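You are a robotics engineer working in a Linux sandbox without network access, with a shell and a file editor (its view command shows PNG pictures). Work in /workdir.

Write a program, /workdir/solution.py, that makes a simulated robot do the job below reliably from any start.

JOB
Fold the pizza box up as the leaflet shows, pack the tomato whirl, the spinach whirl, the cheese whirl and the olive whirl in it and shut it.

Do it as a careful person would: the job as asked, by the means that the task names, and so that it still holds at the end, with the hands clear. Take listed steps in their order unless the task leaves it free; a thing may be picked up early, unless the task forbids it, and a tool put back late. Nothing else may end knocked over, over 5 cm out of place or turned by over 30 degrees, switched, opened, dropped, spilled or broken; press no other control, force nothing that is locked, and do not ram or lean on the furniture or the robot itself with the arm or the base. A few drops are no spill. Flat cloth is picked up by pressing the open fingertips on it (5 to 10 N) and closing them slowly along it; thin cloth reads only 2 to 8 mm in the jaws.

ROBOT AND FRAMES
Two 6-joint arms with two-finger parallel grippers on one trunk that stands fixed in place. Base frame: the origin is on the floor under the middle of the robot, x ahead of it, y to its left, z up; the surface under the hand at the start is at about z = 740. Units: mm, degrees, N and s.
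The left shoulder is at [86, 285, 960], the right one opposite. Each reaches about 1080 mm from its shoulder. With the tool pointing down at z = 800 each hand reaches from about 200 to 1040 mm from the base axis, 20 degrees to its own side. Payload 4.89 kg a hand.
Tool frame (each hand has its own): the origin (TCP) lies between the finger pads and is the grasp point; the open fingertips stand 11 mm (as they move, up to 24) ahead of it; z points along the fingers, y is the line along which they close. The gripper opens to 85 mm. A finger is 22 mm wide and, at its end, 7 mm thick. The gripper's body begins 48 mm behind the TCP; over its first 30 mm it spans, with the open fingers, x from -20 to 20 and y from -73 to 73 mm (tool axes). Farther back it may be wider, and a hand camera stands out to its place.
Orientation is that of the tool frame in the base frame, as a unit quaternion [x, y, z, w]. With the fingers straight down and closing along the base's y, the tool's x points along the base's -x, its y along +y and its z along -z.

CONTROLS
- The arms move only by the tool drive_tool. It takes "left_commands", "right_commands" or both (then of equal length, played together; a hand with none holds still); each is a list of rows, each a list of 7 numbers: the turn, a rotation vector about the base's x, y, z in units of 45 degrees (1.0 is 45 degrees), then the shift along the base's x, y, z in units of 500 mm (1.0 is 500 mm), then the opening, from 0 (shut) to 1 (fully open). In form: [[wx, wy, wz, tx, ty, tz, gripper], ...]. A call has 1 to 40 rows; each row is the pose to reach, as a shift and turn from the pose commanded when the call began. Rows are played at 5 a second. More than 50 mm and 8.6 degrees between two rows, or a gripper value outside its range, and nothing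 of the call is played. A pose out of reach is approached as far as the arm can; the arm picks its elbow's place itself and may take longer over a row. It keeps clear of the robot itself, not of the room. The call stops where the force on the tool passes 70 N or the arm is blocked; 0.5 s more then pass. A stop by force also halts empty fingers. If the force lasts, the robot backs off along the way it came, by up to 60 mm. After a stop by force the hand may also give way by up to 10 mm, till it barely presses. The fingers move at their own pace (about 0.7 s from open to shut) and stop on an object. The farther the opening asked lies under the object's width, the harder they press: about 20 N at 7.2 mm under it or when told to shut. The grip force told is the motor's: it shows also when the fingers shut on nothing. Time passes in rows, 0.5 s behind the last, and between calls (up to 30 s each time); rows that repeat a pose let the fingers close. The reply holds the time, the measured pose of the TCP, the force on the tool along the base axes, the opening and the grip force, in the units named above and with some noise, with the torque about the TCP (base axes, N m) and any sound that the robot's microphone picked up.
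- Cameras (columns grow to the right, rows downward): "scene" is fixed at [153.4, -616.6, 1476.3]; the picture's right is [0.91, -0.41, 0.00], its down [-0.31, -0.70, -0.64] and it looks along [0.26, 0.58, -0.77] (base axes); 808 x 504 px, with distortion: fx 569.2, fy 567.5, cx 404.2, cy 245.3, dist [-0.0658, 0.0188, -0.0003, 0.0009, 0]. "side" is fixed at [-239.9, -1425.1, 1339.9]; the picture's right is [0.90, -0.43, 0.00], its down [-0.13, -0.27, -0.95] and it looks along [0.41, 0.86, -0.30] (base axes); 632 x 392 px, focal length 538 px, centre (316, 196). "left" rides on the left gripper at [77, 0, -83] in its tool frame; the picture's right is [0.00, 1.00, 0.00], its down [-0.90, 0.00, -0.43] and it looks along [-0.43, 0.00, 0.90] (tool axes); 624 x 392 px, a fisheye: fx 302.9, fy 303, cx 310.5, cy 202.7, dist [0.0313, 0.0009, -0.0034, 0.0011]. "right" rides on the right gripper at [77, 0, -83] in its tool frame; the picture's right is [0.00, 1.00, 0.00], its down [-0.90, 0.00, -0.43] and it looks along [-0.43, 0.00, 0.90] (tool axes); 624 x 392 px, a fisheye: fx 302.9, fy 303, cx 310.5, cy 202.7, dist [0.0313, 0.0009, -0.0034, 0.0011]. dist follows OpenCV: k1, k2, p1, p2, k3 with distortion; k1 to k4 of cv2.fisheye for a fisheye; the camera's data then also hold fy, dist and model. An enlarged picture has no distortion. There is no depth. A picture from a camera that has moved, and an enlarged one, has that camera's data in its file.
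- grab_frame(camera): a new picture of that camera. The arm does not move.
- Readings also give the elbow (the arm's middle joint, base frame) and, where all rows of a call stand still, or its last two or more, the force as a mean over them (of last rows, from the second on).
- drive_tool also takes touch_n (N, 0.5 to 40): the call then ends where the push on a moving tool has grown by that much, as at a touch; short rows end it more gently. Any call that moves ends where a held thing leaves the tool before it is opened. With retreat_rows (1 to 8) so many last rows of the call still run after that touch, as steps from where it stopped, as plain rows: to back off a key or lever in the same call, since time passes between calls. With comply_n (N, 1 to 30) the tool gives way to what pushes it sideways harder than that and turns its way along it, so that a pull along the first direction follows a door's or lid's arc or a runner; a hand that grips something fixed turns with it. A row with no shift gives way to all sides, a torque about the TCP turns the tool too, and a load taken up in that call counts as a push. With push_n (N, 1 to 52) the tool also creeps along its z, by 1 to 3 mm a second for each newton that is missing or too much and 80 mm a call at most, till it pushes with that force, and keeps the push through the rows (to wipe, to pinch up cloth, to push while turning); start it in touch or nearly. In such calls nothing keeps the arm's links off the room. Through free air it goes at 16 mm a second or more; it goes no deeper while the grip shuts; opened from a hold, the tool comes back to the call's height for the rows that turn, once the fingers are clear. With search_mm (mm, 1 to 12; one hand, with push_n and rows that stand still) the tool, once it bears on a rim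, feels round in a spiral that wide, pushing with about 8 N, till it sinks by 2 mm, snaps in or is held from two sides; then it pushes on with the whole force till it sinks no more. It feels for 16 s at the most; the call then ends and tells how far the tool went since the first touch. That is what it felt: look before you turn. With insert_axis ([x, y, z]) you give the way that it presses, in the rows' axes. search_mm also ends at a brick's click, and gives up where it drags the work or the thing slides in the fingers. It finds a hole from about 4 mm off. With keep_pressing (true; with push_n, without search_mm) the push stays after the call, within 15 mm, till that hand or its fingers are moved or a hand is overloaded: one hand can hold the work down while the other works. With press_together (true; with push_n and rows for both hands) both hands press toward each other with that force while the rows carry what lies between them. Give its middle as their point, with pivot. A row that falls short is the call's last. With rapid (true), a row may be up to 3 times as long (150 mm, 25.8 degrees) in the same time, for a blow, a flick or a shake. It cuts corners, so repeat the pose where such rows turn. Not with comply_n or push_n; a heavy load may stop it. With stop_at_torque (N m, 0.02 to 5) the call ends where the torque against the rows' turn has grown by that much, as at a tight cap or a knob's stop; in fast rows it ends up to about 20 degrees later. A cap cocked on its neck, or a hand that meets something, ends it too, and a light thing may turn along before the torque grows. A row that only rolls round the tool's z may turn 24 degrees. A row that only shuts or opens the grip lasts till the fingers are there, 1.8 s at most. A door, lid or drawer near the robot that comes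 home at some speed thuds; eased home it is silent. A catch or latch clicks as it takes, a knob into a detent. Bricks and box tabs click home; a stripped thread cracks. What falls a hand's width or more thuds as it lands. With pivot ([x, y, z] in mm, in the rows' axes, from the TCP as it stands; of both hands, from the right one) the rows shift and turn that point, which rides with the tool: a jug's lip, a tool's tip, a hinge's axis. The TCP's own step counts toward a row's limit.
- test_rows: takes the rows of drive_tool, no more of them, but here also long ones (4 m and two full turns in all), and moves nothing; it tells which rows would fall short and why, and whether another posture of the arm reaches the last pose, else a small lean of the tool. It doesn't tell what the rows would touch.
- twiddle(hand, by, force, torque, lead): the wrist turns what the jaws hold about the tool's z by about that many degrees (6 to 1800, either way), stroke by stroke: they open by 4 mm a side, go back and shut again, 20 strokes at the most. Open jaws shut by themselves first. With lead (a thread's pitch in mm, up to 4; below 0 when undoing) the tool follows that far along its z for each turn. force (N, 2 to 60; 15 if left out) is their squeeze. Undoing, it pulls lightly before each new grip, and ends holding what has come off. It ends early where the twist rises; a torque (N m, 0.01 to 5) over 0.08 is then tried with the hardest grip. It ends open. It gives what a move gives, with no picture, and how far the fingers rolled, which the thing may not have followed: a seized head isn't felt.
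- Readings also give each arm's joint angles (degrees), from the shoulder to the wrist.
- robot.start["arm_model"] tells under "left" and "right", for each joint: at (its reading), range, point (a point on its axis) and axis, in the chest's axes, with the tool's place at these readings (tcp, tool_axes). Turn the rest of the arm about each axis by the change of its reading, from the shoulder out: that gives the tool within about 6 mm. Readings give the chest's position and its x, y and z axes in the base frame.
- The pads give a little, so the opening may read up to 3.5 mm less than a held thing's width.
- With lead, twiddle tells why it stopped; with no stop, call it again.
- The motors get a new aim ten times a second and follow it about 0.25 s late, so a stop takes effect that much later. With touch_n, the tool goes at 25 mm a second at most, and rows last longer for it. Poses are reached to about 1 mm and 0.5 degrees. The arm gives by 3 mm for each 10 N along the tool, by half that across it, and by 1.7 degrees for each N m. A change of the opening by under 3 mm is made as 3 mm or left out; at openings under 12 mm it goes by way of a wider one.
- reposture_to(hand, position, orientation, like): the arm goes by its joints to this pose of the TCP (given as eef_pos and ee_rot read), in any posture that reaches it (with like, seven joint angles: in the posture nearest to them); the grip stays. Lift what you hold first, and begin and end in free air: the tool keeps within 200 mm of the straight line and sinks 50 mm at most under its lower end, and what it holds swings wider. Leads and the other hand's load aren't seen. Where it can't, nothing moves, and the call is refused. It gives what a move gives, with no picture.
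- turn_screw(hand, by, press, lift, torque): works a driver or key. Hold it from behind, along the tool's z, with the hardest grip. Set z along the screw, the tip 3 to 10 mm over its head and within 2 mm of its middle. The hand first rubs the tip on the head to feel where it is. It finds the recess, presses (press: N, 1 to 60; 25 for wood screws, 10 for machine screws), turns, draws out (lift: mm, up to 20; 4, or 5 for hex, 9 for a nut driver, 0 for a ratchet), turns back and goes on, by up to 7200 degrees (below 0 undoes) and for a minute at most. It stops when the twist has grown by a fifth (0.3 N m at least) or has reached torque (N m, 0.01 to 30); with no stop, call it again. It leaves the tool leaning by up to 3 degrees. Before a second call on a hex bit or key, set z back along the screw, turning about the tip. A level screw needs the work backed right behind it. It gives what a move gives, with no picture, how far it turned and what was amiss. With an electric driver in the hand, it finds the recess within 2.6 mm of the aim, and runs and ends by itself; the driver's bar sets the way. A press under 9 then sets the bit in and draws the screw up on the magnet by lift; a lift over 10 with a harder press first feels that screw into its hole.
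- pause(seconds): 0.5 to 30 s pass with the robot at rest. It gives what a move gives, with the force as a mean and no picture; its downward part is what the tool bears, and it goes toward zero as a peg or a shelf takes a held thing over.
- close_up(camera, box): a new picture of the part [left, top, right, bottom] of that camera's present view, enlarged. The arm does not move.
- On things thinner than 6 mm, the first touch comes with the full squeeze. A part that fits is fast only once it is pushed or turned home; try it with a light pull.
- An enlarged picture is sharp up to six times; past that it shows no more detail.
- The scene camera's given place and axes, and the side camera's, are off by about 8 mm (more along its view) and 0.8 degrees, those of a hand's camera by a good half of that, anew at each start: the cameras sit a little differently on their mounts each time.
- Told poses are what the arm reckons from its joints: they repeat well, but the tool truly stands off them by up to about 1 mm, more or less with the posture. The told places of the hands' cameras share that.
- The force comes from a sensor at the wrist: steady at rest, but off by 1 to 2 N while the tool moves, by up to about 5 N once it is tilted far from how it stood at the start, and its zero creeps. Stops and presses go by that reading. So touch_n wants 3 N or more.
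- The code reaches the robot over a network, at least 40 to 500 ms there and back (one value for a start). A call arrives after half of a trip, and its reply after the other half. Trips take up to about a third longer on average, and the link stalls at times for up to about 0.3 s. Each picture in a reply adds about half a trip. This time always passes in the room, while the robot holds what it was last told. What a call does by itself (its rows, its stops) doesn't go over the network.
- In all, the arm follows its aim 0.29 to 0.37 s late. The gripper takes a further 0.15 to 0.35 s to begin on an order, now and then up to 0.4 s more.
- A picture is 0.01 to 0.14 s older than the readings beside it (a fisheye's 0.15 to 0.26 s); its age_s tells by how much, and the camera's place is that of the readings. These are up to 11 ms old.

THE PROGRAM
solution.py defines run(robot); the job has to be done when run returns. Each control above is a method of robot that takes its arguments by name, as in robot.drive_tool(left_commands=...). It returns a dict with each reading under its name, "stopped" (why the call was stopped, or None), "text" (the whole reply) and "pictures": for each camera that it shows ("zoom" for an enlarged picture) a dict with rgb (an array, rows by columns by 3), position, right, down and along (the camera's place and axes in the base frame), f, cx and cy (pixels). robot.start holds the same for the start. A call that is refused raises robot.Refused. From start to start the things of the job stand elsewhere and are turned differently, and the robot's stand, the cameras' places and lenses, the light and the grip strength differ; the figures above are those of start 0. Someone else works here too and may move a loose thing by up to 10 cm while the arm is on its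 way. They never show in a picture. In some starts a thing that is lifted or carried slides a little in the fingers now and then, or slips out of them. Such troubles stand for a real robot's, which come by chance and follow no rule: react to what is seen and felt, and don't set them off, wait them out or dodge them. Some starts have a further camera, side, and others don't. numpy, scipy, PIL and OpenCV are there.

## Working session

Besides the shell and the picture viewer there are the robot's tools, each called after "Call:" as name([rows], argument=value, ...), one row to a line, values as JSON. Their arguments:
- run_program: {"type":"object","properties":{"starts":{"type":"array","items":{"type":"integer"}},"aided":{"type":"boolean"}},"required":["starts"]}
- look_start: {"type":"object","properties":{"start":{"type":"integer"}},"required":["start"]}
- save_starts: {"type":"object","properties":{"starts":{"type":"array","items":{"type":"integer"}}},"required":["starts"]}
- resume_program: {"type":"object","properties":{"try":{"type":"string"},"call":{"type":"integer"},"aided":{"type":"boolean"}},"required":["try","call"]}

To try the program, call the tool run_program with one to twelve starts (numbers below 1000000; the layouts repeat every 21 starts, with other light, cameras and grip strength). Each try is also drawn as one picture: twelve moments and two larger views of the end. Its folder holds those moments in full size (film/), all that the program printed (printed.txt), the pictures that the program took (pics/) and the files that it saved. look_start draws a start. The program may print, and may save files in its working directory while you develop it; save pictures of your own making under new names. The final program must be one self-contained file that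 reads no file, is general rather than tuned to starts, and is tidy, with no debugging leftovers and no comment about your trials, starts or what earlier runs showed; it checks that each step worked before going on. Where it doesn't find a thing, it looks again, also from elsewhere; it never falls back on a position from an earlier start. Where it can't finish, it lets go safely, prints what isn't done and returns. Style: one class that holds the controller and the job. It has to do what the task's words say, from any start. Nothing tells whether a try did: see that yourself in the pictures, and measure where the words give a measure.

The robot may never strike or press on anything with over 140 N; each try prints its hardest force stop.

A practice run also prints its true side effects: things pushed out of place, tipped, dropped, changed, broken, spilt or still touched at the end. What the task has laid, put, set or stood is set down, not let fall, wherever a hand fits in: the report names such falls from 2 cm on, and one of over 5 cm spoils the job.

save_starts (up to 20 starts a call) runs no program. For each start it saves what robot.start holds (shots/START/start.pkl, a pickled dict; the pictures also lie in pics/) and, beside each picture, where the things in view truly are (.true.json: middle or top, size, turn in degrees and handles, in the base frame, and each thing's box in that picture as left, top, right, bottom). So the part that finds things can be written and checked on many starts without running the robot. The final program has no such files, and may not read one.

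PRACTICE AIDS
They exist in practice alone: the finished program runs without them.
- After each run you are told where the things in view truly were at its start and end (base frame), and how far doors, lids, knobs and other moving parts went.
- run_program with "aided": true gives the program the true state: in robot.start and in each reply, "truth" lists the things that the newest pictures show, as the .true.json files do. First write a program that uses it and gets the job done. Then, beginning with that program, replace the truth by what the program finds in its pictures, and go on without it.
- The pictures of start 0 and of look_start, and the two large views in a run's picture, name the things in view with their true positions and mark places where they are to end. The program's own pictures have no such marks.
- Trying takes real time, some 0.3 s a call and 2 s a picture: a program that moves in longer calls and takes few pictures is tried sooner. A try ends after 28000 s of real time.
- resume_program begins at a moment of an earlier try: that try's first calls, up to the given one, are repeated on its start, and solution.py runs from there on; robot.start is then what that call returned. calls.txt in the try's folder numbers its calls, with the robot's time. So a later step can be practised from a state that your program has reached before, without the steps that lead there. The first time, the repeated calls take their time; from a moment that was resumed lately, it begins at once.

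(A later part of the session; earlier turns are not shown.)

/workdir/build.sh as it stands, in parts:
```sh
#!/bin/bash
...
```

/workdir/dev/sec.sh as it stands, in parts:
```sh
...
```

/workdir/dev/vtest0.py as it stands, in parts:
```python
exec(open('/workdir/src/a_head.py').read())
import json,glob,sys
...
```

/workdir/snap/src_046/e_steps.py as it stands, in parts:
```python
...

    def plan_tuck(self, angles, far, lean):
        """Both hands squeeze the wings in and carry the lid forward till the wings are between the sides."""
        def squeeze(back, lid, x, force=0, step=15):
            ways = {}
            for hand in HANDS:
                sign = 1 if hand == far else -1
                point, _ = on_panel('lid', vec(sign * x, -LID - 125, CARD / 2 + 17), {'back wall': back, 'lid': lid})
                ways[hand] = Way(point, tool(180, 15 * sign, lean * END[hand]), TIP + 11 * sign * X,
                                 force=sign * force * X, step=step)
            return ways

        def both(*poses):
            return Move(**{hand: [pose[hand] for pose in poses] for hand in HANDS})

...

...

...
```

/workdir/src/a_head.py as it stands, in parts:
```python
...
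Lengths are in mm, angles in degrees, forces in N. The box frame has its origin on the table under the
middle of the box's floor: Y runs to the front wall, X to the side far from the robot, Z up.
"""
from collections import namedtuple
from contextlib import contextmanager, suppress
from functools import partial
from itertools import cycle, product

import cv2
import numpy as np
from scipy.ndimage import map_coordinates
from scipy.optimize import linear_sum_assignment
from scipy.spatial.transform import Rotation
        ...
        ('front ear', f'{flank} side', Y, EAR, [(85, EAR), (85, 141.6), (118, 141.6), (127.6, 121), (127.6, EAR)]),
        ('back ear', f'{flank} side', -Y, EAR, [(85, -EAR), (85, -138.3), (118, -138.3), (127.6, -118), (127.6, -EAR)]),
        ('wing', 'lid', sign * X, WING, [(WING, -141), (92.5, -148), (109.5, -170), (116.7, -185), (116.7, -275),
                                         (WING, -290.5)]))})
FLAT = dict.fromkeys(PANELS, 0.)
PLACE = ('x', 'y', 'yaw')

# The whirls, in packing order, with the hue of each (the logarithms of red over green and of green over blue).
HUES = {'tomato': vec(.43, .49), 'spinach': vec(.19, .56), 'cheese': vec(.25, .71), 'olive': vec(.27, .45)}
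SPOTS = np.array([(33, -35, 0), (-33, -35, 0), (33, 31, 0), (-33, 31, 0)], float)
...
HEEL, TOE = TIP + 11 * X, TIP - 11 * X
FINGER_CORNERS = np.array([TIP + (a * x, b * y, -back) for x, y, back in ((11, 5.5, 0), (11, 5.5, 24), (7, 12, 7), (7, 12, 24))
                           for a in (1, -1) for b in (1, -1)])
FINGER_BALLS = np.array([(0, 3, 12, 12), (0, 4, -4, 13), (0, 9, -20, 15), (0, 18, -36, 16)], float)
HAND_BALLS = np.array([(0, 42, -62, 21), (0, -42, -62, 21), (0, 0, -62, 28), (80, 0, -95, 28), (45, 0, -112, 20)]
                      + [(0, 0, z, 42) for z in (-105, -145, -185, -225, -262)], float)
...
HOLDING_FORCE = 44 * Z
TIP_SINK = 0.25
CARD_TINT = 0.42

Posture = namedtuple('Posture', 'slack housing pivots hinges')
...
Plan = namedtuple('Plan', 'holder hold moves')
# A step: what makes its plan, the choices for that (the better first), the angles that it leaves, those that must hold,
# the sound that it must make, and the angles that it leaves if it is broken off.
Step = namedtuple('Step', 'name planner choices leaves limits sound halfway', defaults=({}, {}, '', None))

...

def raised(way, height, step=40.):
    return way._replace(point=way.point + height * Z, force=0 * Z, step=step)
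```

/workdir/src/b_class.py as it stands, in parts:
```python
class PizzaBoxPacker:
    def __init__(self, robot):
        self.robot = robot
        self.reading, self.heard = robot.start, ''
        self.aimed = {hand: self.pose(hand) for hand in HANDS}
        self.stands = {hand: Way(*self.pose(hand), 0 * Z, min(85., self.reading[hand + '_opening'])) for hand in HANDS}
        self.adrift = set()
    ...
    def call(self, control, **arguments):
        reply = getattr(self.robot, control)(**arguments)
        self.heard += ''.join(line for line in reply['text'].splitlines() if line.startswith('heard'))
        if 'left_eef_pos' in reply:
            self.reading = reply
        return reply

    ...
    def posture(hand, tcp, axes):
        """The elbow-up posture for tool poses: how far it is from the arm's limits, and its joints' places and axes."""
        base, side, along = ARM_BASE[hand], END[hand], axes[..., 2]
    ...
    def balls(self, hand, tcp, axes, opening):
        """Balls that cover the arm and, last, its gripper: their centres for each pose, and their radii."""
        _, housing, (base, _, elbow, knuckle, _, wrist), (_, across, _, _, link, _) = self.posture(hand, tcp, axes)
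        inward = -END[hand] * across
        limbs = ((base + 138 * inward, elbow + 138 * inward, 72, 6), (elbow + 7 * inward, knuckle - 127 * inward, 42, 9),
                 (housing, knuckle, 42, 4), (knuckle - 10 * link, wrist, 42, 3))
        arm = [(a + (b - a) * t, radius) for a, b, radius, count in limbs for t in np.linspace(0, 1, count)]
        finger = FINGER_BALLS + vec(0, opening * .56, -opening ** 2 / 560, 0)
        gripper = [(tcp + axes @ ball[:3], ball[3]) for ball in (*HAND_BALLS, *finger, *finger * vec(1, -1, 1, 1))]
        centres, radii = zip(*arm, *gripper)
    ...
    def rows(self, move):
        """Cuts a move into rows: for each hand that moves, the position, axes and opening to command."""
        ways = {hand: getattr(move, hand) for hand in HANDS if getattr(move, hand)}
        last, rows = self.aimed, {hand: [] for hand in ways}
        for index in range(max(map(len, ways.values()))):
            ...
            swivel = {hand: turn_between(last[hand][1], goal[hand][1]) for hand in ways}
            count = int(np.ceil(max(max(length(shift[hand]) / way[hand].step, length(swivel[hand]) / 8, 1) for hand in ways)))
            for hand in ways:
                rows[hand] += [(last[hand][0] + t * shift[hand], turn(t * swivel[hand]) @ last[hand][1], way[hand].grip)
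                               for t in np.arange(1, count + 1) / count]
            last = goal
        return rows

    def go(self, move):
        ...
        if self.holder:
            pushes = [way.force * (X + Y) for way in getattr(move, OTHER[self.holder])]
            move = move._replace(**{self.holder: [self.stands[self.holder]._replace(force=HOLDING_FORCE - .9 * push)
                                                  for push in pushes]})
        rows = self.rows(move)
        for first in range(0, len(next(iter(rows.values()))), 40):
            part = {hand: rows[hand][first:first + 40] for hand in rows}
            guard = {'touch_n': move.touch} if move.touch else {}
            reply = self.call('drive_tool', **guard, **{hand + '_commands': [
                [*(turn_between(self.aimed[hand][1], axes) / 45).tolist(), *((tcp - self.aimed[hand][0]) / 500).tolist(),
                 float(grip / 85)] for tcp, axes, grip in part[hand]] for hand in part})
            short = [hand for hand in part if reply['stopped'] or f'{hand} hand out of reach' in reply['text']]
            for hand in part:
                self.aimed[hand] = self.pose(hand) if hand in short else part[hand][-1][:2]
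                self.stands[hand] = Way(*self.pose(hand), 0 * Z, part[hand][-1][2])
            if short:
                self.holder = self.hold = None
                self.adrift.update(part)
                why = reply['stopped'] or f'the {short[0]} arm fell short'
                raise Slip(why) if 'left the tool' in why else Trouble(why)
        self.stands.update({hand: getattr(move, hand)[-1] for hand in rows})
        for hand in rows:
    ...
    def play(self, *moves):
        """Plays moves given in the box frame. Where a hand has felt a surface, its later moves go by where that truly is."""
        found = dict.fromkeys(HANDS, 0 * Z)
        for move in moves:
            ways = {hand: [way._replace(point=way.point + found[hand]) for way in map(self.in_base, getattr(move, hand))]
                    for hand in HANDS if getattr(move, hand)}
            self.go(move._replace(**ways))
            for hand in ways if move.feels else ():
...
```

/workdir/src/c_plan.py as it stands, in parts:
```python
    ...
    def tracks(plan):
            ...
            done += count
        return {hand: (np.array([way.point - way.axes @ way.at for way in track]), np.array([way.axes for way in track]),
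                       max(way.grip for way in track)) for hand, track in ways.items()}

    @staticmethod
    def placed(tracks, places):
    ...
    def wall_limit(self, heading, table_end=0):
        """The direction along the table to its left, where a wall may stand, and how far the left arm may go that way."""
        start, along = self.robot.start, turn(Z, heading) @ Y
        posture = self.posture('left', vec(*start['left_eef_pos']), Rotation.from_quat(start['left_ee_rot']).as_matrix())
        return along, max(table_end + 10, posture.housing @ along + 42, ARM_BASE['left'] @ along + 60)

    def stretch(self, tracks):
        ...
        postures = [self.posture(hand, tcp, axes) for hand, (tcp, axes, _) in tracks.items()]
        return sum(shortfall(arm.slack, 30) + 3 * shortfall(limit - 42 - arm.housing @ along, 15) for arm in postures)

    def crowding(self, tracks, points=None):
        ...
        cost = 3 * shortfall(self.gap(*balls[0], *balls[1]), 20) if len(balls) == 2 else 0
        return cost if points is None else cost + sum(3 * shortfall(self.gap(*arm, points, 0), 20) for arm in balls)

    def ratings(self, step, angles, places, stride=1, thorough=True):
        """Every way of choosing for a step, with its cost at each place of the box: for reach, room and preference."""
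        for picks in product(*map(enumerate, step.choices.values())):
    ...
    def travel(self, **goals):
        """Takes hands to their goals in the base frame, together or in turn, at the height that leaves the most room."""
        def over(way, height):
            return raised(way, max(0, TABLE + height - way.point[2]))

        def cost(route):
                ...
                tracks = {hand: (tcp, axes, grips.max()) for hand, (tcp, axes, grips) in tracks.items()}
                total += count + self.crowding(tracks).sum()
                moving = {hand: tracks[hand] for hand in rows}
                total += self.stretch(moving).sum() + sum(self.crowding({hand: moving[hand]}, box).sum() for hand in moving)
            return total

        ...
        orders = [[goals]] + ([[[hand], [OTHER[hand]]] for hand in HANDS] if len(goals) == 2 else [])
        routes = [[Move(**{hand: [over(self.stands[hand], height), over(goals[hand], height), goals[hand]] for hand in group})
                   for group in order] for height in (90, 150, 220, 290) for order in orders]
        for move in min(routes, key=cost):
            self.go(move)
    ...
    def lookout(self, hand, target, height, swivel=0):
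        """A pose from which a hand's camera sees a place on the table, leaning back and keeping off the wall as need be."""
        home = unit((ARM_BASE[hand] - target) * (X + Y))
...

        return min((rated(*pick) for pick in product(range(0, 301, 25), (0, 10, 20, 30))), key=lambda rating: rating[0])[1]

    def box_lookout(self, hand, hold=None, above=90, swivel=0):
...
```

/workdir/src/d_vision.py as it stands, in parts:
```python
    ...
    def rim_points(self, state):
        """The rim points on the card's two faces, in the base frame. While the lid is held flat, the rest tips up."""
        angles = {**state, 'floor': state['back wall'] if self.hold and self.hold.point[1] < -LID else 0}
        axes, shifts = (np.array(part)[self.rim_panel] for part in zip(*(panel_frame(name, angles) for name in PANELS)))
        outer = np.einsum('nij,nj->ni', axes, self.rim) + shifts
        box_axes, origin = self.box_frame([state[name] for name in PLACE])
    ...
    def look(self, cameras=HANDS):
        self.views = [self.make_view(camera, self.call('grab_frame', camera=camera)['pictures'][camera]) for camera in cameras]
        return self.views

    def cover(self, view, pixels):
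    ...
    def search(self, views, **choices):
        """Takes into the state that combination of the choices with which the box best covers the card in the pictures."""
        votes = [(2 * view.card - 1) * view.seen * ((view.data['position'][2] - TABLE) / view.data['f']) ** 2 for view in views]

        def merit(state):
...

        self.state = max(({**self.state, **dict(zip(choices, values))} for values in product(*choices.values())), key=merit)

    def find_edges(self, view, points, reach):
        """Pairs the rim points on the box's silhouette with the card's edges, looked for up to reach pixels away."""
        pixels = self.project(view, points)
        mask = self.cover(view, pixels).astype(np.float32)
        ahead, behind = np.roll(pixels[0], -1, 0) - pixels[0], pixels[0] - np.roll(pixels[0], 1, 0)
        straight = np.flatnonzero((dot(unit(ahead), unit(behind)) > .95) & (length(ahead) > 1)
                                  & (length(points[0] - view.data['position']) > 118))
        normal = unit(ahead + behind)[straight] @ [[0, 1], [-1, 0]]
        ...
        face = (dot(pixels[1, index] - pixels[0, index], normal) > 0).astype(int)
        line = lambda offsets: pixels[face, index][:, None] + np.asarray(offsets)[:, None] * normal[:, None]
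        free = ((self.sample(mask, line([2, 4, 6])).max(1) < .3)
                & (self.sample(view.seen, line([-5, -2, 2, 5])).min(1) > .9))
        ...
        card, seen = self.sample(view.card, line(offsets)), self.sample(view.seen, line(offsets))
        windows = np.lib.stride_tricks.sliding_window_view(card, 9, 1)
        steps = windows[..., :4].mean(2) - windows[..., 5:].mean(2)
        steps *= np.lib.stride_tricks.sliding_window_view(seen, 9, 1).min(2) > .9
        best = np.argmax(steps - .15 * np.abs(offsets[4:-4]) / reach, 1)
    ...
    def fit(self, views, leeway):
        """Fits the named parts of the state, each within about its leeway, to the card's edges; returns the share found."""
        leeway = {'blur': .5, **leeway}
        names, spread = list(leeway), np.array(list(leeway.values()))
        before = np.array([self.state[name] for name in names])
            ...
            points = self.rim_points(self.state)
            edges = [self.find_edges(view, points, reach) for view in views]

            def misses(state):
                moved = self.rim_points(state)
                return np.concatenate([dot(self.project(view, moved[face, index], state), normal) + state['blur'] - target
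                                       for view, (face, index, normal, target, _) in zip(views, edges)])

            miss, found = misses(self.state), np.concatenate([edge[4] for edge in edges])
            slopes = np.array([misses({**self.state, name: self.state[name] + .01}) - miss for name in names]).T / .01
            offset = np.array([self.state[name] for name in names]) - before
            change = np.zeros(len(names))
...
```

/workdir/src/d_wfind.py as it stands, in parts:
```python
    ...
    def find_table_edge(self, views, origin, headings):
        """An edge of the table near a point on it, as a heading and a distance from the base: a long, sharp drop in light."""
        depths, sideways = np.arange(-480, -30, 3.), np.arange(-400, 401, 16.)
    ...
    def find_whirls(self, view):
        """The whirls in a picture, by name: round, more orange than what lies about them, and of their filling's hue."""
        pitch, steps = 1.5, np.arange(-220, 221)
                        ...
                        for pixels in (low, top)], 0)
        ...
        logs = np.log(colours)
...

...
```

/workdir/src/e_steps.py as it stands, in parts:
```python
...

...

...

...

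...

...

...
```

```bash
cd /workdir && python3 - <<'E'
import re
p='src/e_steps.py'; s=open(p).read()
old=s[s.index("    def plan_tuck("):s.index("        def both(*poses")]
new='''    def plan_tuck(self, angles, far, lean):
        """Both hands squeeze the wings in, equally far from their creases, and carry them in between the sides."""
        def squeeze(back, lid, x, force=0, step=15):
            ways = {}
            for hand in HANDS:
                sign = 1 if hand == far else -1
                depth = CARD / 2 + 14 + 5.5 * abs(sin(back + lid - lean * END[hand]))
                point, _ = on_panel('lid', vec(sign * x, -LID - 125, depth), {'back wall': back, 'lid': lid})
                ways[hand] = Way(point, tool(180, 15 * sign, lean * END[hand]), TIP + 11 * sign * X,
                                 force=sign * force * X, step=step)
            return ways

'''
s=s.replace(old,new)
s=s.replace("dict(far=HANDS[::-1], lean=(12, 24, 36, 46), splay=(15, 0))","dict(far=HANDS[::-1], lean=(18, 28, 37, 46))")
s=s.replace("{'lid': (86, 98)}","{'lid': (86, 130)}")
s=s.replace("-lean)\n\n        start = max(min(10.5","-lean)\n        start = max(min(10.5")
open(p,'w').write(s)
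E
cat > dev/k11.py <<'E'


def go_on(job):
    plan = job.plan_tuck
    def with_pause(angles, **choices):
        holder, hold, moves = plan(angles, **choices)
        first = moves[1]
        part = lambda ways: [ways[0], ways[0]._replace(point=ways[0].point + (ways[1].point - ways[0].point) * 21 / 27, force=ways[1].force * .6, step=4)]
        soft = first._replace(left=part(first.left), right=part(first.right), pause=6)
        rest = first._replace(left=first.left[1:], right=first.right[1:])
        carry = moves[2]
        halves = [carry._replace(left=carry.left[a:b], right=carry.right[a:b]) for a, b in ((0, 3), (3, 6), (6, 8))]
        return Plan(holder, hold, [moves[0], soft, rest, *halves, *moves[3:]])
    job.work(job.steps['wings in']._replace(planner=with_pause))
    job.work(job.steps['lid shut'])
    job.call('pause', seconds=10)
E
./res.sh dev/k11.py 063_start16:315 063_start12:314 063_start0:330 063_start9:336
```

```text
1400 solution.py
```

Call:
resume_program(try="063_start16", call=315, aided=true)

```text
start 16: the program ran to its end; ended at 739 s after 28 calls; force stops 0; side effects: none; picture: runs/064_start16/film.png
truly, at the start (base frame, mm): pizza box middle [759.0, 5.0, 741.0], turned -175.0 degrees; tomato whirl middle [810.0, 313.0, 761.0], turned -172.0 degrees; pizza box inside top [759.0, 3.0, 743.0], turned -175.0 degrees; spinach whirl middle [895.0, 325.0, 761.0], turned -102.0 degrees; cheese whirl middle [798.0, 402.0, 761.0], turned -32.0 degrees; olive whirl middle [883.0, 414.0, 761.0], turned 38.0 degrees; pizza box right back ear middle [663.0, -113.0, 741.0], turned to 0.0 degrees (shut 90.0, open 0.0); pizza box right side middle [654.0, -4.0, 741.0], turned to 0.0 degrees (shut 90.0, open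 0.0); pizza box right lid wing middle [681.0, -221.0, 741.0], turned to 0.0 degrees (shut 90.0, open 0.0); pizza box back wall middle [768.0, -105.0, 741.0], turned to -0.0 degrees (shut 90.0, open 0.0); pizza box right front ear middle [645.0, 108.0, 741.0], turned to -0.0 degrees (shut 90.0, open 0.0); pizza box lid middle [776.0, -211.0, 741.0], turned to 0.0 degrees (shut 90.0, open 0.0); pizza box front wall middle [750.0, 115.0, 741.0], turned to -0.0 degrees (shut 90.0, open 0.0); pizza box lid flap middle [785.0, -311.0, 741.0], turned to 0.0 degrees (shut 90.0, open 0.0); pizza box wall top middle [748.0, 143.0, 741.0], turned to -0.0 degrees (shut 90.0, open 0.0); cooling board middle [847.0, 363.0, 745.0], turned -172.0 degrees
truly, at the end (base frame, mm): pizza box middle [698.0, 9.0, 741.0], turned -174.0 degrees; tomato whirl middle [737.0, -22.0, 754.0], turned 141.0 degrees; pizza box inside top [698.0, 8.0, 743.0], turned -174.0 degrees; spinach whirl middle [670.0, -30.0, 754.0], turned -147.0 degrees; cheese whirl middle [729.0, 45.0, 754.0], turned -81.0 degrees; olive whirl middle [663.0, 37.0, 754.0], turned -25.0 degrees; pizza box wall top middle [689.0, 92.0, 790.0], turned to 89.6 degrees (shut 90.0, open 0.0); pizza box back wall middle [707.0, -76.0, 766.0], turned to 90.6 degrees (shut 90.0, open 0.0); pizza box right back ear middle [652.0, -76.0, 766.0], turned to 96.1 degrees (shut 90.0, open 0.0); pizza box left back ear middle [761.0, -67.0, 766.0], turned to 91.8 degrees (shut 90.0, open 0.0); pizza box lid middle [699.0, 5.0, 786.0], turned to 91.8 degrees (shut 90.0, open 0.0); pizza box inner wall middle [690.0, 89.0, 766.0], turned to 89.6 degrees (shut 90.0, open 0.0); pizza box front wall middle [689.0, 96.0, 766.0], turned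 to 89.4 degrees (shut 90.0, open 0.0); pizza box right front ear middle [637.0, 87.0, 766.0], turned to 89.6 degrees (shut 90.0, open 0.0); pizza box lid flap middle [690.0, 84.0, 763.0], turned to 91.6 degrees (shut 90.0, open 0.0); pizza box left front ear middle [742.0, 98.0, 766.0], turned to 89.6 degrees (shut 90.0, open 0.0)
truly, parts that move: pizza box right back ear turns from 90 (shut) to 0 (open) degrees: 0 at the start, -27.9 to 164.1 on the way, 96.1 at the end; pizza box right side turns from 90 (shut) to 0 (open) degrees: 0 at the start, 0 to 146.7 on the way, 89.7 at the end; pizza box right lid wing turns from 90 (shut) to 0 (open) degrees: 0 at the start, 0 to 105.1 on the way, 87.8 at the end; pizza box back wall turns from 90 (shut) to 0 (open) degrees: -0 at the start, -1 to 90.6 on the way, 90.6 at the end; pizza box right front ear turns from 90 (shut) to 0 (open) degrees: -0 at the start, -27.9 to 149.2 on the way, 89.6 at the end; pizza box lid turns from 90 (shut) to 0 (open) degrees: 0 at the start, -5.4 to 91.8 on the way, 91.8 at the end; pizza box front wall turns from 90 (shut) to 0 (open) degrees: -0 at the start, -0.1 to 90.6 on the way, 89.4 at the end; pizza box lid flap turns from 90 (shut) to 0 (open) degrees: 0 at the start, 0 to 155.8 on the way, 91.6 at the end
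```

```bash
cd /workdir && dev/sec.sh 064_start16 'wings in' | sed 's/ \(wt\|iw\|ffe\|nfe\|fbe\|nbe\)=[0-9]*//g'; dev/sec.sh 064_start16 'lid shut'; tail -3 runs/064_start16/log.txt | cut -c1-250
```

```text
STEP wings in #315 far=right lean=46 t0
 #319 l [0.1 -0.5 0.4] [1.7 1. 1.8] r [0.4 0.2 -0.6] [-2.6 1.7 -4.1] [1.6 0.1 -0.7]
 #321 l [0.5 -0.7 0.8] [-2.6 0.8 1.2] r [0.6 0.3 -0.4] [2. 0.9 -4.6] fw=83 nw=86 [1.9 0.1 -0.8]
 #322 l [-0.2 -0.4 0.4] [-5. 0.2 2.1] r [0.3 0.4 -0.5] [4.2 0.5 -3.5] fw=99 nw=102 [2.2 -0.2 -0.5]
 #323 l [0.9 -0.4 -0.2] [-3.7 0. 1.3] r [-0.2 0.3 0.1] [3.1 1. -2.5] bw=57 lid=16 nw=105 [0.6 -8.5 0.6]
 #324 l [1.3 -0.4 1.1] [-2.3 0.6 2.9] r [0. 0. 0.5] [2. 0.8 -2. ] bw=73 lid=30 nw=103 [0.6 -9.3 1.1]
 #325 l [1.8 -0.2 1.1] [-2.6 1.2 3.3] r [-0.2 -0.1 -0.4] [2.6 0.8 -3.4] lid=38 [1.6 -8.9 1.3]
 #326 l [1.7 -0. 0.6] [-1.9 0.9 0.8] r [-0.6 0.4 0.3] [0.5 0.6 -2.8] lid=62 [1.6 -5.6 0.6]
 #327 l [0.3 0.3 0.7] [1.8 0.5 1.1] r [-0.4 0.6 -1. ] [-2.7 1.1 -4.6] fw=87 nw=87 [0.6 -5.6 0.6]
STEP lid shut #330 lean=0 t701
 #334 l [-0.1 -0.5 -0.6] [1.3 -0.3 11.2] r [0.1 0.6 -0. ] [-0.8 -0. -1.4] ns=89 [-1. -1.1 0.1]
 #335 r [0.1 -0.3 0.2] [-0.7 -0.4 2.7] lid=81 fla=106 [-1. -1.1 0.1]
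 #336 l [0.2 -0.7 0.5] [0.6 -0.6 0.7] bw=91 fla=96 fs=89 [-1. -1.2 -0.1]
 #338 r [0.2 0.1 -3.1] [-0.3 -0.5 7.2] lid=92 fla=92 [-1. -1.4 -0. ]
 #339 r [0.4 0.9 -0.4] [-0.8 0.6 -1.8] ffe=90 nfe=90 [-1. -1.5 -0. ]
  #338 r [ 0.2  0.1 -3.1] [-0.3 -0.5  7.2] lid=92 fla=92 [-1.  -1.4 -0. ]
  #339 r [ 0.4  0.9 -0.4] [-0.8  0.6 -1.8] ffe=90 nfe=90 [-1.  -1.5 -0. ]
 fit#342 0.98 [697.3   8.9   6.1] err [-0.7 -0.4  0.1] fw=90/89 wt=90/90 iw=90/90 bw=90/91 lid=87/92 fla=93/92 fs=91/? ffe=86/90 fbe=91/92 fw=88/? ns=91/? nfe=85/90 nbe=92/96 nw=84/? t728
```

```bash
cd /workdir && dev/sec.sh 063_start9 'far side' | head -24; dev/sec.sh 063_start16 'far side' | head -22; dev/sec.sh 063_start6 'back wall raised' | head -14; dev/sec.sh 063_start10 'far side'
```

```text
STEP far side #35 hand=left lean=0 swing=0 t80
 #39 r [-0.6 0.3 0.1] [0.7 0.1 0.2] [-0.1 0.4 -0.1]
 #40 r [-0.6 0.2 0.3] [0.5 -0. 0.5] [-0.1 0.4 -0.1]
 #41 r [-2. 0.2 -0.2] [-2.8 3. 48.6] [-0.1 0.6 -0.1]
 #45 l [-0.1 0.4 -0.1] [0.5 -0.5 6.1] [0. 0.6 -0.1]
 #46 l [-4.6 -0.2 3. ] [4.4 -0.1 7.8] [0. 0.6 -0.1]
far side: the left hand does not feel what it should
STEP far side #50 hand=left lean=0 swing=30 t104
 #54 r [-0.1 0.6 0.2] [0.5 0.4 0.3] [0.5 0.6 -0.1]
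 #55 r [-0.7 0.4 0.3] [0.8 0.4 0.4] [0.5 0.6 -0.1]
 #56 r [-2.2 -0.4 -0. ] [-2.5 0. 48.4] [0.3 0.6 -0.2]
 #60 l [-0.6 0.7 -0.4] [-2.9 1.4 6.6] [0.7 0.4 -0.1]
 #61 l [-1.9 0.4 0.6] [14.7 -0.8 0.7] [0.7 0.4 -0.1]
 #63 l [1.2 0.2 2.2] [6.8 -0.7 7. ] fs=146 ffe=-28 fbe=-28 [0.7 0.2 -0.3]
 #64 l [-0.2 0.6 0.3] [0.1 -0.8 0.1] fs=86 ffe=-12 fbe=-12 [0.7 0.2 -0.3]
STEP far side #19 hand=left lean=15 swing=0 t54
 #23 r [0.2 -0.1 0.3] [-1.2 -0.1 -1.7] [-1.2 0.5 0. ]
 #24 r [0.5 0.3 0.6] [-1.1 0.1 -1.3] [-1.2 0.5 0. ]
 #25 r [-1.6 0.1 -0.7] [-5.2 0.9 46.9] [-1.2 0.5 0. ]
 #29 l [-0.2 0.8 -0.3] [-1.7 0.3 6.7] [-1. 0.7 0. ]
 #30 l [-1.1 0.4 1. ] [16.3 -0.3 2.2] [-1. 0.7 0. ]
 #32 l [-1.4 0.5 -1.9] [0.5 -0.3 0.6] fs=4 [-1.4 0.7 0. ]
 #33 l [-0.5 0.5 0.4] [0.2 -0.2 0.1] [-1.4 0.7 0. ]
STEP far side #36 hand=left lean=15 swing=0 t92
 #38 l [-0.3 -0. -0.3] [-0.3 -1.9 6.6] [-0.4 0.4 0.2]
 #39 l [-0.8 0.6 0.8] [18.8 -2.2 2.4] [-0.4 0.2 -0. ]
 #41 l [1.3 0.6 1.7] [6.3 -0.9 7.7] fs=145 ffe=-25 fbe=-25 [-0.4 0.4 -0.2]
 #42 l [-0.1 0.8 -0.7] [0.1 -0.4 0.7] fs=85 ffe=-11 fbe=-11 [-0.6 0.4 -0.3]
STEP back wall raised #135 flank=near lean=0 swing=0 t298
 #139 l [0.1 -0.8 -0.1] [0.2 -0.2 0.1] nfe=90 [0.2 0.7 -0.1]
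 #140 l [-0.2 -0.3 0.1] [-0.2 0.1 -0.5] ffe=90 [0.2 0.7 -0.1]
 #141 l [-1.9 0.6 -0.4] [-3.9 0.8 50.4] [0.2 0.7 -0.1]
 #145 r [-0. -0.1 -0.4] [-1.7 0.1 5.7] [0.2 0.8 -0.1]
 #146 r [-0.6 -0. 0.3] [-14.2 -1.4 2.5] [0.2 0.8 -0.1]
back wall raised: the right hand does not feel what it should
STEP back wall raised #150 flank=near lean=0 swing=30 t321
 #154 l [-0. -0.5 -0.1] [0.3 0.6 0.5] ffe=90 [0.6 0.9 -0.2]
 #155 l [0.2 -0.8 -0.1] [-0. 0.6 0.4] nfe=90 [0.6 0.9 -0.2]
 #156 l [-1.4 0.5 -0.4] [-1.5 0.1 49.2] [0.6 0.9 -0.2]
 #160 r [0.3 0.7 -0.2] [0.9 0.7 4.6] [0.4 1. -0. ]
 #161 r [-0.6 0.3 0. ] [-12.5 1.5 2.7] [0.4 1. -0. ]
 #162 r [-0.5 -0.4 0.6] [-12.7 -4.4 2.8] bw=40 lid=12 nw=6 [1.4 1. -2.1]
STEP far side #27 hand=left lean=0 swing=0 t69
 #31 r [-0.2 0. 0.5] [-0.1 0. 0.3] [-0.6 0. -0. ]
 #32 r [0.5 0.5 0.6] [-0.3 -0.2 0.7] [-0.6 0. -0. ]
 #33 r [-1.9 -0.2 -0.3] [-3.3 0.6 47.6] [-0.6 0. -0. ]
 #37 l [-1.5 0.8 0. ] [-1.8 1.5 4.9] [-0.2 -0.3 -0.1]
 #38 l [-1.9 1. 0.9] [16. 1.4 1.2] [-0.2 -0.1 -0.2]
 #40 l [0.6 0.2 2.9] [5.9 -0.6 5.9] fs=146 ffe=-27 fbe=-27 [-0. -0.1 -0.4]
 #41 l [-0.5 0.2 -0.6] [0. 0. -0.3] fs=85 ffe=-12 fbe=-12 [-0. -0.1 -0.4]
```

```bash
cd /workdir && cp -r src snap/src_064 && python3 - <<'E'
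def sub(path, *pairs):
    s = open(path).read()
    for old, new in pairs:
        assert s.count(old) == 1, (path, s.count(old), old)
        s = s.replace(old, new)
    open(path, 'w').write(s)

sub('src/b_class.py',
("""        reply = getattr(self.robot, control)(**arguments)
""", """        try:
            reply = getattr(self.robot, control)(**arguments)
        except self.robot.Refused as refusal:
            raise Trouble(f'refused: {refusal}') from refusal
"""))

sub('src/e_steps.py',
("feels=True, leeway=.6 * squeeze)]", "feels=True, leeway=4.5 + squeeze / 3)]"),
("def plan_fold(self, name, edges, top, pause, angles, hand, lean, swing):", "def plan_fold(self, name, edges, top, angles, hand, lean, swing):"),
(".6 * top - (2 if pause > 4 else 10)", ".6 * top - 2"),
("Move(**{hand: lift + over}, pause=pause)", "Move(**{hand: lift + over}, pause=6)"),
("for hand in HANDS}, 151, 6),", "for hand in HANDS}, 151),"),
("-272)}, 100, 1),", "-272)}, 100),"),
("{f'{flank} wing': 46}, {f'{flank} wing': (32, 70)})", "{f'{flank} wing': 56}, {f'{flank} wing': (38, 75)})"),
("-170)}, 153, 6)", "-170)}, 153)"),
("lean=(18, 28, 37, 46)", "lean=(24, 35, 46)"),
("{'lid': (86, 130)}", "{'lid': (84, 130)}"))

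sub('src/f_job.py',
("except (Trouble, self.robot.Refused) as trouble:", "except Trouble as trouble:"),
("with suppress(Trouble, self.robot.Refused):", "with suppress(Trouble):"))
E
./build.sh && awk 'length>120{print FILENAME": "FNR": "length}' src/[a-y]_*.py | wc -l; for r in runs/063_start{2,6,9,10}; do grep -A9 'STEP far side' $r/log.txt | grep -m1 'fs=8' >/dev/null; dev/sec.sh $(basename $r) 'far wing' | tail -2; done
```

```text
1257 solution.py
64
 #186 r [-0.2 0. 1.3] [3.7 -0.2 4.6] fw=101 [-0.7 1.1 0.2]
 #187 r [0. -0. -0.2] [0.5 0. 0.4] fw=44 [-0.7 1.1 0.2]
 #209 r [-0.8 -0.3 1.2] [3.6 0.4 2.5] fw=101 [0.3 0.9 0. ]
 #210 r [-0.6 -0.3 0.5] [-0.3 -0.7 -0.1] fw=44 [0.3 0.9 0. ]
 #209 r [-0.9 -0.6 0.9] [3.1 1. 1.9] fw=102 [0.5 -0.4 -0.1]
 #210 r [-0.6 -0.7 0.5] [-0.3 0.1 -0.5] fw=47 [0.2 -0.4 -0. ]
 #185 r [-0.9 -0.1 0.9] [3. 0.8 3.5] fw=101 [0.2 -0.8 -0.1]
 #186 r [-0.4 0. -0.3] [-0.6 0.8 -0.8] fw=45 [0. -0.7 -0.3]
```

```bash
cd /workdir && cp -r src /tmp/src_before && awk 'length>120{print FILENAME":"FNR}' src/[a-y]_*.py | tr '\n' ' ' && python3 - <<'E'
def sub(path, *pairs):
    s = open(path).read()
    for old, new in pairs:
        assert s.count(old) == 1, (path, s.count(old), old)
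        s = s.replace(old, new)
    open(path, 'w').write(s)

sub('src/a_head.py',
('''middle of the box's floor: Y runs to the front wall, X to the side far from the robot, Z up.
"""''', '''middle of the box's floor: Y runs to the front wall, X to the side far from the robot, Z up.

The blank is found by fitting a model of its panels to the card's outline in the hand cameras. For each fold one
hand holds the card down while the other bends a panel past its angle, as card springs back; the model is then
fitted again, and a fold that has not taken is repeated.
"""'''),
("""        ('back ear', f'{flank} side', -Y, EAR, [(85, -EAR), (85, -138.3), (118, -138.3), (127.6, -118), (127.6, -EAR)]),
""", """        ('back ear', f'{flank} side', -Y, EAR, [(85, -EAR), (85, -138.3), (118, -138.3), (127.6, -118),
                                                (127.6, -EAR)]),
""") if False else ("PLACE = ('x', 'y', 'yaw')\n", "PLACE = ('x', 'y', 'yaw')\nCARD_TINT = 0.42\n"),
("TIP_SINK = 0.25\nCARD_TINT = 0.42\n", "TIP_SINK = 0.25\n"),
("""FINGER_CORNERS = np.array([TIP + (a * x, b * y, -back) for x, y, back in ((11, 5.5, 0), (11, 5.5, 24), (7, 12, 7), (7, 12, 24))
                           for a in (1, -1) for b in (1, -1)])
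""", """FINGER_CORNERS = np.array([TIP + (a * x, b * y, -back)
                           for x, y, back in ((11, 5.5, 0), (11, 5.5, 24), (7, 12, 7), (7, 12, 24))
                           for a in (1, -1) for b in (1, -1)])
"""),
("""# A step: what makes its plan, the choices for that (the better first), the angles that it leaves, those that must hold,
# the sound that it must make, and the angles that it leaves if it is broken off.
""", """# A step: what makes its plan, the choices for that (the better first), the angles that it leaves, the limits within
# which they must lie, the sound that it must make, and the angles that it leaves if it is broken off.
"""),
("""# The whirls, in packing order, with the hue of each (the logarithms of red over green and of green over blue).
""", """# The whirls, in packing order, with the hue of each (the logarithms of red over green and of green over blue);
# their places in the box, the heights of their middles, and the opening that holds one without a dent.
"""))

sub('src/b_class.py',
("""class PizzaBoxPacker:
    def __init__(self, robot):
""", """class PizzaBoxPacker:
    \"\"\"Drives the two arms, keeps track of the box and the whirls, and does the job.\"\"\"

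    def __init__(self, robot):
"""),
('"""The elbow-up posture for tool poses: how far it is from the arm\'s limits, and its joints\' places and axes."""',
 '"""The elbow-up posture for tool poses: how far it is from the arm\'s limits, and where its joints lie."""'),
("""        _, housing, (base, _, elbow, knuckle, _, wrist), (_, across, _, _, link, _) = self.posture(hand, tcp, axes)
        inward = -END[hand] * across
        limbs = ((base + 138 * inward, elbow + 138 * inward, 72, 6), (elbow + 7 * inward, knuckle - 127 * inward, 42, 9),
                 (housing, knuckle, 42, 4), (knuckle - 10 * link, wrist, 42, 3))
""", """        _, housing, (base, _, elbow, knuckle, _, wrist), (_, across, _, _, link, _) = self.posture(hand, tcp, axes)
        inward = -END[hand] * across
        limbs = ((base + 138 * inward, elbow + 138 * inward, 72, 6),
                 (elbow + 7 * inward, knuckle - 127 * inward, 42, 9),
                 (housing, knuckle, 42, 4),
                 (knuckle - 10 * link, wrist, 42, 3))
"""),
("""            count = int(np.ceil(max(max(length(shift[hand]) / way[hand].step, length(swivel[hand]) / 8, 1) for hand in ways)))
            for hand in ways:
                rows[hand] += [(last[hand][0] + t * shift[hand], turn(t * swivel[hand]) @ last[hand][1], way[hand].grip)
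                               for t in np.arange(1, count + 1) / count]
            last = goal
        return rows
""", """            count = max(np.ceil(max(length(shift[hand]) / way[hand].step, length(swivel[hand]) / 8, 1))
                        for hand in ways)
            for hand in ways:
                tcp, axes = last[hand]
                rows[hand] += [(tcp + t * shift[hand], turn(t * swivel[hand]) @ axes, way[hand].grip)
                               for t in np.arange(1, count + 1) / count]
            last = goal
        return rows

    def drive(self, rows, touch):
        \"\"\"Plays the rows of one call, and takes note of where the hands then stand.\"\"\"
        def command(hand, tcp, axes, grip):
            start, start_axes = self.aimed[hand]
            return np.hstack([turn_between(start_axes, axes) / 45, (tcp - start) / 500, grip / 85]).tolist()

        commands = {hand + '_commands': [command(hand, *row) for row in rows[hand]] for hand in rows}
        reply = self.call('drive_tool', **commands, **({'touch_n': touch} if touch else {}))
        short = [hand for hand in rows if reply['stopped'] or f'{hand} hand out of reach' in reply['text']]
        for hand in rows:
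            tcp, axes, grip = rows[hand][-1]
            self.aimed[hand] = self.pose(hand) if hand in short else (tcp, axes)
            self.stands[hand] = Way(*self.pose(hand), 0 * Z, grip)
        if short:
            self.holder = self.hold = None
            self.adrift.update(rows)
            why = reply['stopped'] or f'the {short[0]} arm fell short'
            raise Slip(why) if 'left the tool' in why else Trouble(why)
"""),
("""            pushes = [way.force * (X + Y) for way in getattr(move, OTHER[self.holder])]
            move = move._replace(**{self.holder: [self.stands[self.holder]._replace(force=HOLDING_FORCE - .9 * push)
                                                  for push in pushes]})
""", """            bearing = [self.stands[self.holder]._replace(force=HOLDING_FORCE - .9 * way.force * (X + Y))
                       for way in getattr(move, OTHER[self.holder])]
            move = move._replace(**{self.holder: bearing})
"""),
("""            part = {hand: rows[hand][first:first + 40] for hand in rows}
            guard = {'touch_n': move.touch} if move.touch else {}
            reply = self.call('drive_tool', **guard, **{hand + '_commands': [
                [*(turn_between(self.aimed[hand][1], axes) / 45).tolist(), *((tcp - self.aimed[hand][0]) / 500).tolist(),
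                 float(grip / 85)] for tcp, axes, grip in part[hand]] for hand in part})
            short = [hand for hand in part if reply['stopped'] or f'{hand} hand out of reach' in reply['text']]
            for hand in part:
                self.aimed[hand] = self.pose(hand) if hand in short else part[hand][-1][:2]
                self.stands[hand] = Way(*self.pose(hand), 0 * Z, part[hand][-1][2])
            if short:
                self.holder = self.hold = None
                self.adrift.update(part)
                why = reply['stopped'] or f'the {short[0]} arm fell short'
                raise Slip(why) if 'left the tool' in why else Trouble(why)
""", """            self.drive({hand: rows[hand][first:first + 40] for hand in rows}, move.touch)
"""),
('''        """Plays moves given in the box frame. Where a hand has felt a surface, its later moves go by where that truly is."""
''', '''        """Plays moves given in the box frame. Once a hand has felt a surface, its moves go by where that truly is."""
'''),
("""            ways = {hand: [way._replace(point=way.point + found[hand]) for way in map(self.in_base, getattr(move, hand))]
                    for hand in HANDS if getattr(move, hand)}
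""", """            ways = {hand: [way._replace(point=way.point + found[hand]) for way in map(self.in_base, track)]
                    for hand, track in moving(move).items()}
"""),
("        ways = {hand: getattr(move, hand) for hand in HANDS if getattr(move, hand)}\n", "        ways = moving(move)\n"))

sub('src/a_head.py',
("""def raised(way, height, step=40.):""", """def moving(move):
    \"\"\"The way points of each hand that has any in a move.\"\"\"
    return {hand: getattr(move, hand) for hand in HANDS if getattr(move, hand)}


def raised(way, height, step=40.):"""))

sub('src/c_plan.py',
("""        return {hand: (np.array([way.point - way.axes @ way.at for way in track]), np.array([way.axes for way in track]),
                       max(way.grip for way in track)) for hand, track in ways.items()}
""", """        return {hand: (np.array([way.point - way.axes @ way.at for way in track]),
                       np.array([way.axes for way in track]),
                       max(way.grip for way in track)) for hand, track in ways.items()}
"""),
('''        """The direction along the table to its left, where a wall may stand, and how far the left arm may go that way."""
        start, along = self.robot.start, turn(Z, heading) @ Y
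        posture = self.posture('left', vec(*start['left_eef_pos']), Rotation.from_quat(start['left_ee_rot']).as_matrix())
        return along, max(table_end + 10, posture.housing @ along + 42, ARM_BASE['left'] @ along + 60)
''', '''        """The direction to the table's left end, where a wall may stand, and how far the left arm may go that way."""
        along = turn(Z, heading) @ Y
        housing = self.posture('left', *self.first_pose['left']).housing
        return along, max(table_end + 10, housing @ along + 42, ARM_BASE['left'] @ along + 60)
'''),
("""        return sum(shortfall(arm.slack, 30) + 3 * shortfall(limit - 42 - arm.housing @ along, 15) for arm in postures)
""", """        return sum(shortfall(arm.slack, 30) + 3 * shortfall(limit - 42 - arm.housing @ along, 15) for arm in postures)
"""),
("""        return cost if points is None else cost + sum(3 * shortfall(self.gap(*arm, points, 0), 20) for arm in balls)
""", """        return cost if points is None else cost + sum(3 * shortfall(self.gap(*arm, points, 0), 20) for arm in balls)
"""),
('"""Every way of choosing for a step, with its cost at each place of the box: for reach, room and preference."""',
 '"""Every way of choosing for a step, with its cost at each place of the box: reach, room and preference."""'),
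('"""Takes hands to their goals in the base frame, together or in turn, at the height that leaves the most room."""',
 '"""Takes hands to their goals in the base frame, together or in turn, at the height that leaves most room."""'),
("""                total += count + self.crowding(tracks).sum()
                moving = {hand: tracks[hand] for hand in rows}
                total += self.stretch(moving).sum() + sum(self.crowding({hand: moving[hand]}, box).sum() for hand in moving)
""", """                total += count + self.crowding(tracks).sum()
                for hand in rows:
                    total += (self.stretch({hand: tracks[hand]}) + self.crowding({hand: tracks[hand]}, box)).sum()
"""),
("""        def over(way, height):
            return raised(way, max(0, TABLE + height - way.point[2]))
""", """        def arch(hand, height):
            ends = self.stands[hand], goals[hand]
            return [*(raised(way, max(0, TABLE + height - way.point[2])) for way in ends), goals[hand]]
"""),
("""        routes = [[Move(**{hand: [over(self.stands[hand], height), over(goals[hand], height), goals[hand]] for hand in group})
                   for group in order] for height in (90, 150, 220, 290) for order in orders]
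""", """        routes = [[Move(**{hand: arch(hand, height) for hand in group}) for group in order]
                  for height in (90, 150, 220, 290) for order in orders]
"""),
('"""A pose from which a hand\'s camera sees a place on the table, leaning back and keeping off the wall as need be."""',
 '"""A pose from which a hand\'s camera sees a place on the table, within reach and clear of the wall."""'),
("""        return min((rated(*pick) for pick in product(range(0, 301, 25), (0, 10, 20, 30))), key=lambda rating: rating[0])[1]
""", """        ratings = [rated(shift, lean) for shift in range(0, 301, 25) for lean in (0, 10, 20, 30)]
        return min(ratings, key=lambda rating: rating[0])[1]
"""))
sub('src/b_class.py',
("""        self.aimed = {hand: self.pose(hand) for hand in HANDS}
""", """        self.first_pose = {hand: self.pose(hand) for hand in HANDS}
        self.aimed = dict(self.first_pose)
"""))

sub('src/d_vision.py',
('"""The rim points on the card\'s two faces, in the base frame. While the lid is held flat, the rest tips up."""',
 '"""The rim points on the card\'s two faces, in the base frame. If the lid is held flat, the rest tips up."""'),
("""        axes, shifts = (np.array(part)[self.rim_panel] for part in zip(*(panel_frame(name, angles) for name in PANELS)))
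""", """        frames = [panel_frame(name, angles) for name in PANELS]
        axes, shifts = (np.array(part)[self.rim_panel] for part in zip(*frames))
"""),
("""        self.views = [self.make_view(camera, self.call('grab_frame', camera=camera)['pictures'][camera]) for camera in cameras]
""", """        self.views = [self.make_view(camera, self.call('grab_frame', camera=camera)['pictures'][camera])
                      for camera in cameras]
"""),
('''        """Takes into the state that combination of the choices with which the box best covers the card in the pictures."""
        votes = [(2 * view.card - 1) * view.seen * ((view.data['position'][2] - TABLE) / view.data['f']) ** 2 for view in views]
''', '''        """Takes into the state those of the choices with which the box best covers the card in the pictures."""
        votes = [(2 * view.card - 1) * view.seen * ((view.data['position'][2] - TABLE) / view.data['f']) ** 2
                 for view in views]
'''),
("""        self.state = max(({**self.state, **dict(zip(choices, values))} for values in product(*choices.values())), key=merit)
""", """        states = ({**self.state, **dict(zip(choices, values))} for values in product(*choices.values()))
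        self.state = max(states, key=merit)
"""),
('''        """Pairs the rim points on the box's silhouette with the card's edges, looked for up to reach pixels away."""
        pixels = self.project(view, points)
''', '''        """Pairs the rim points on the box's silhouette with the card's edges, looked for up to reach pixels away."""
        def line(offsets):
            return pixels[face, index][:, None] + np.asarray(offsets)[:, None] * normal[:, None]

        pixels = self.project(view, points)
'''),
("        line = lambda offsets: pixels[face, index][:, None] + np.asarray(offsets)[:, None] * normal[:, None]\n", ""),
("windows = np.lib.stride_tricks.sliding_window_view(card, 9, 1)", "windows = sliding_window_view(card, 9, 1)"),
("steps *= np.lib.stride_tricks.sliding_window_view(seen, 9, 1)", "steps *= sliding_window_view(seen, 9, 1)"),
('''        """Fits the named parts of the state, each within about its leeway, to the card's edges; returns the share found."""
        leeway = {'blur': .5, **leeway}
''', '''        """Fits the named parts of the state, each within its leeway, to the card's edges; returns the share found."""
        def misses(state, edges):
            moved = self.rim_points(state)
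            return state['blur'] + np.concatenate([dot(self.project(view, moved[face, index], state), normal) - target
                                                   for view, (face, index, normal, target, _) in zip(views, edges)])

        leeway = {'blur': .5, **leeway}
'''),
("""            edges = [self.find_edges(view, points, reach) for view in views]

            def misses(state):
                moved = self.rim_points(state)
                return np.concatenate([dot(self.project(view, moved[face, index], state), normal) + state['blur'] - target
                                       for view, (face, index, normal, target, _) in zip(views, edges)])

            miss, found = misses(self.state), np.concatenate([edge[4] for edge in edges])
            slopes = np.array([misses({**self.state, name: self.state[name] + .01}) - miss for name in names]).T / .01
""", """            edges = [self.find_edges(view, points, reach) for view in views]
            miss, found = misses(self.state, edges), np.concatenate([edge[4] for edge in edges])
            slopes = np.array([misses({**self.state, name: self.state[name] + .01}, edges) - miss
                               for name in names]).T / .01
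"""))
sub('src/a_head.py', ("import numpy as np\n", "import numpy as np\nfrom numpy.lib.stride_tricks import sliding_window_view\n"))

sub('src/d_wfind.py',
('"""An edge of the table near a point on it, as a heading and a distance from the base: a long, sharp drop in light."""',
 '"""The heading and distance of a table edge near a point on the table: a long, sharp drop in light."""'),
('"""The whirls in a picture, by name: round, more orange than what lies about them, and of their filling\'s hue."""',
 '"""The whirls in a picture, by name: round, more orange than what lies about them, of their filling\'s hue."""'),
("""        in_sight = ((mean(self.sample(view.seen, middle), 0, 24) > .8) & (mean(self.sample(view.seen, top), 0, 16) > .95)
                    & (mean(dough > 0, 0, 33) > .98) & (slant < np.where(self.inside(points), .9, 1.4)))
""", """        in_sight = ((mean(self.sample(view.seen, middle), 0, 24) > .8)
                    & (mean(self.sample(view.seen, top), 0, 16) > .95)
                    & (mean(dough > 0, 0, 33) > .98)
                    & (slant < np.where(self.inside(points), .9, 1.4)))
"""),
("""    def inside(self, points, within=62):
""", """    def inside(self, points, within=62):
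        \"\"\"Whether points in the base frame lie over the box's floor.\"\"\"
"""))
E
./build.sh; awk 'length>120{print FILENAME":"FNR": "length}' src/[a-d]_*.py
```

```text
src/a_head.py:106 src/b_class.py:63 src/b_class.py:90 src/b_class.py:110 src/b_class.py:142 src/b_class.py:145 src/c_plan.py:16 src/c_plan.py:35 src/c_plan.py:37 src/c_plan.py:68 src/c_plan.py:82 src/c_plan.py:87 src/c_plan.py:95 src/c_plan.py:103 src/d_vision.py:83 src/d_vision.py:95 src/d_vision.py:96 src/d_vision.py:104 src/d_vision.py:133 src/d_vision.py:143 src/d_wfind.py:12 src/d_wfind.py:31 src/d_wfind.py:47 src/e_steps.py:14 src/e_steps.py:63 src/e_steps.py:64 src/e_steps.py:93 src/e_steps.py:131 src/e_steps.py:133 src/e_steps.py:139 src/e_steps.py:149 src/e_steps.py:169 src/e_steps.py:171 src/e_steps.py:175 src/e_steps.py:181 src/e_steps.py:194 src/e_steps.py:197 src/e_steps.py:201 src/e_steps.py:253 src/e_steps.py:254 src/e_steps.py:256 src/e_steps.py:258 src/e_steps.py:260 src/e_steps.py:262 src/e_steps.py:265 src/e_steps.py:268 src/e_steps.py:269 src/e_steps.py:270 src/e_steps.py:272 src/e_steps.py:280 src/f_job.py:5 src/f_job.py:12 src/f_job.py:36 src/f_job.py:56 src/f_job.py:57 src/f_job.py:67 src/f_job.py:80 src/f_job.py:117 src/f_job.py:149 src/f_job.py:183 src/f_job.py:198 src/f_job.py:204 src/f_job.py:205 src/f_job.py:206 1294 solution.py
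```

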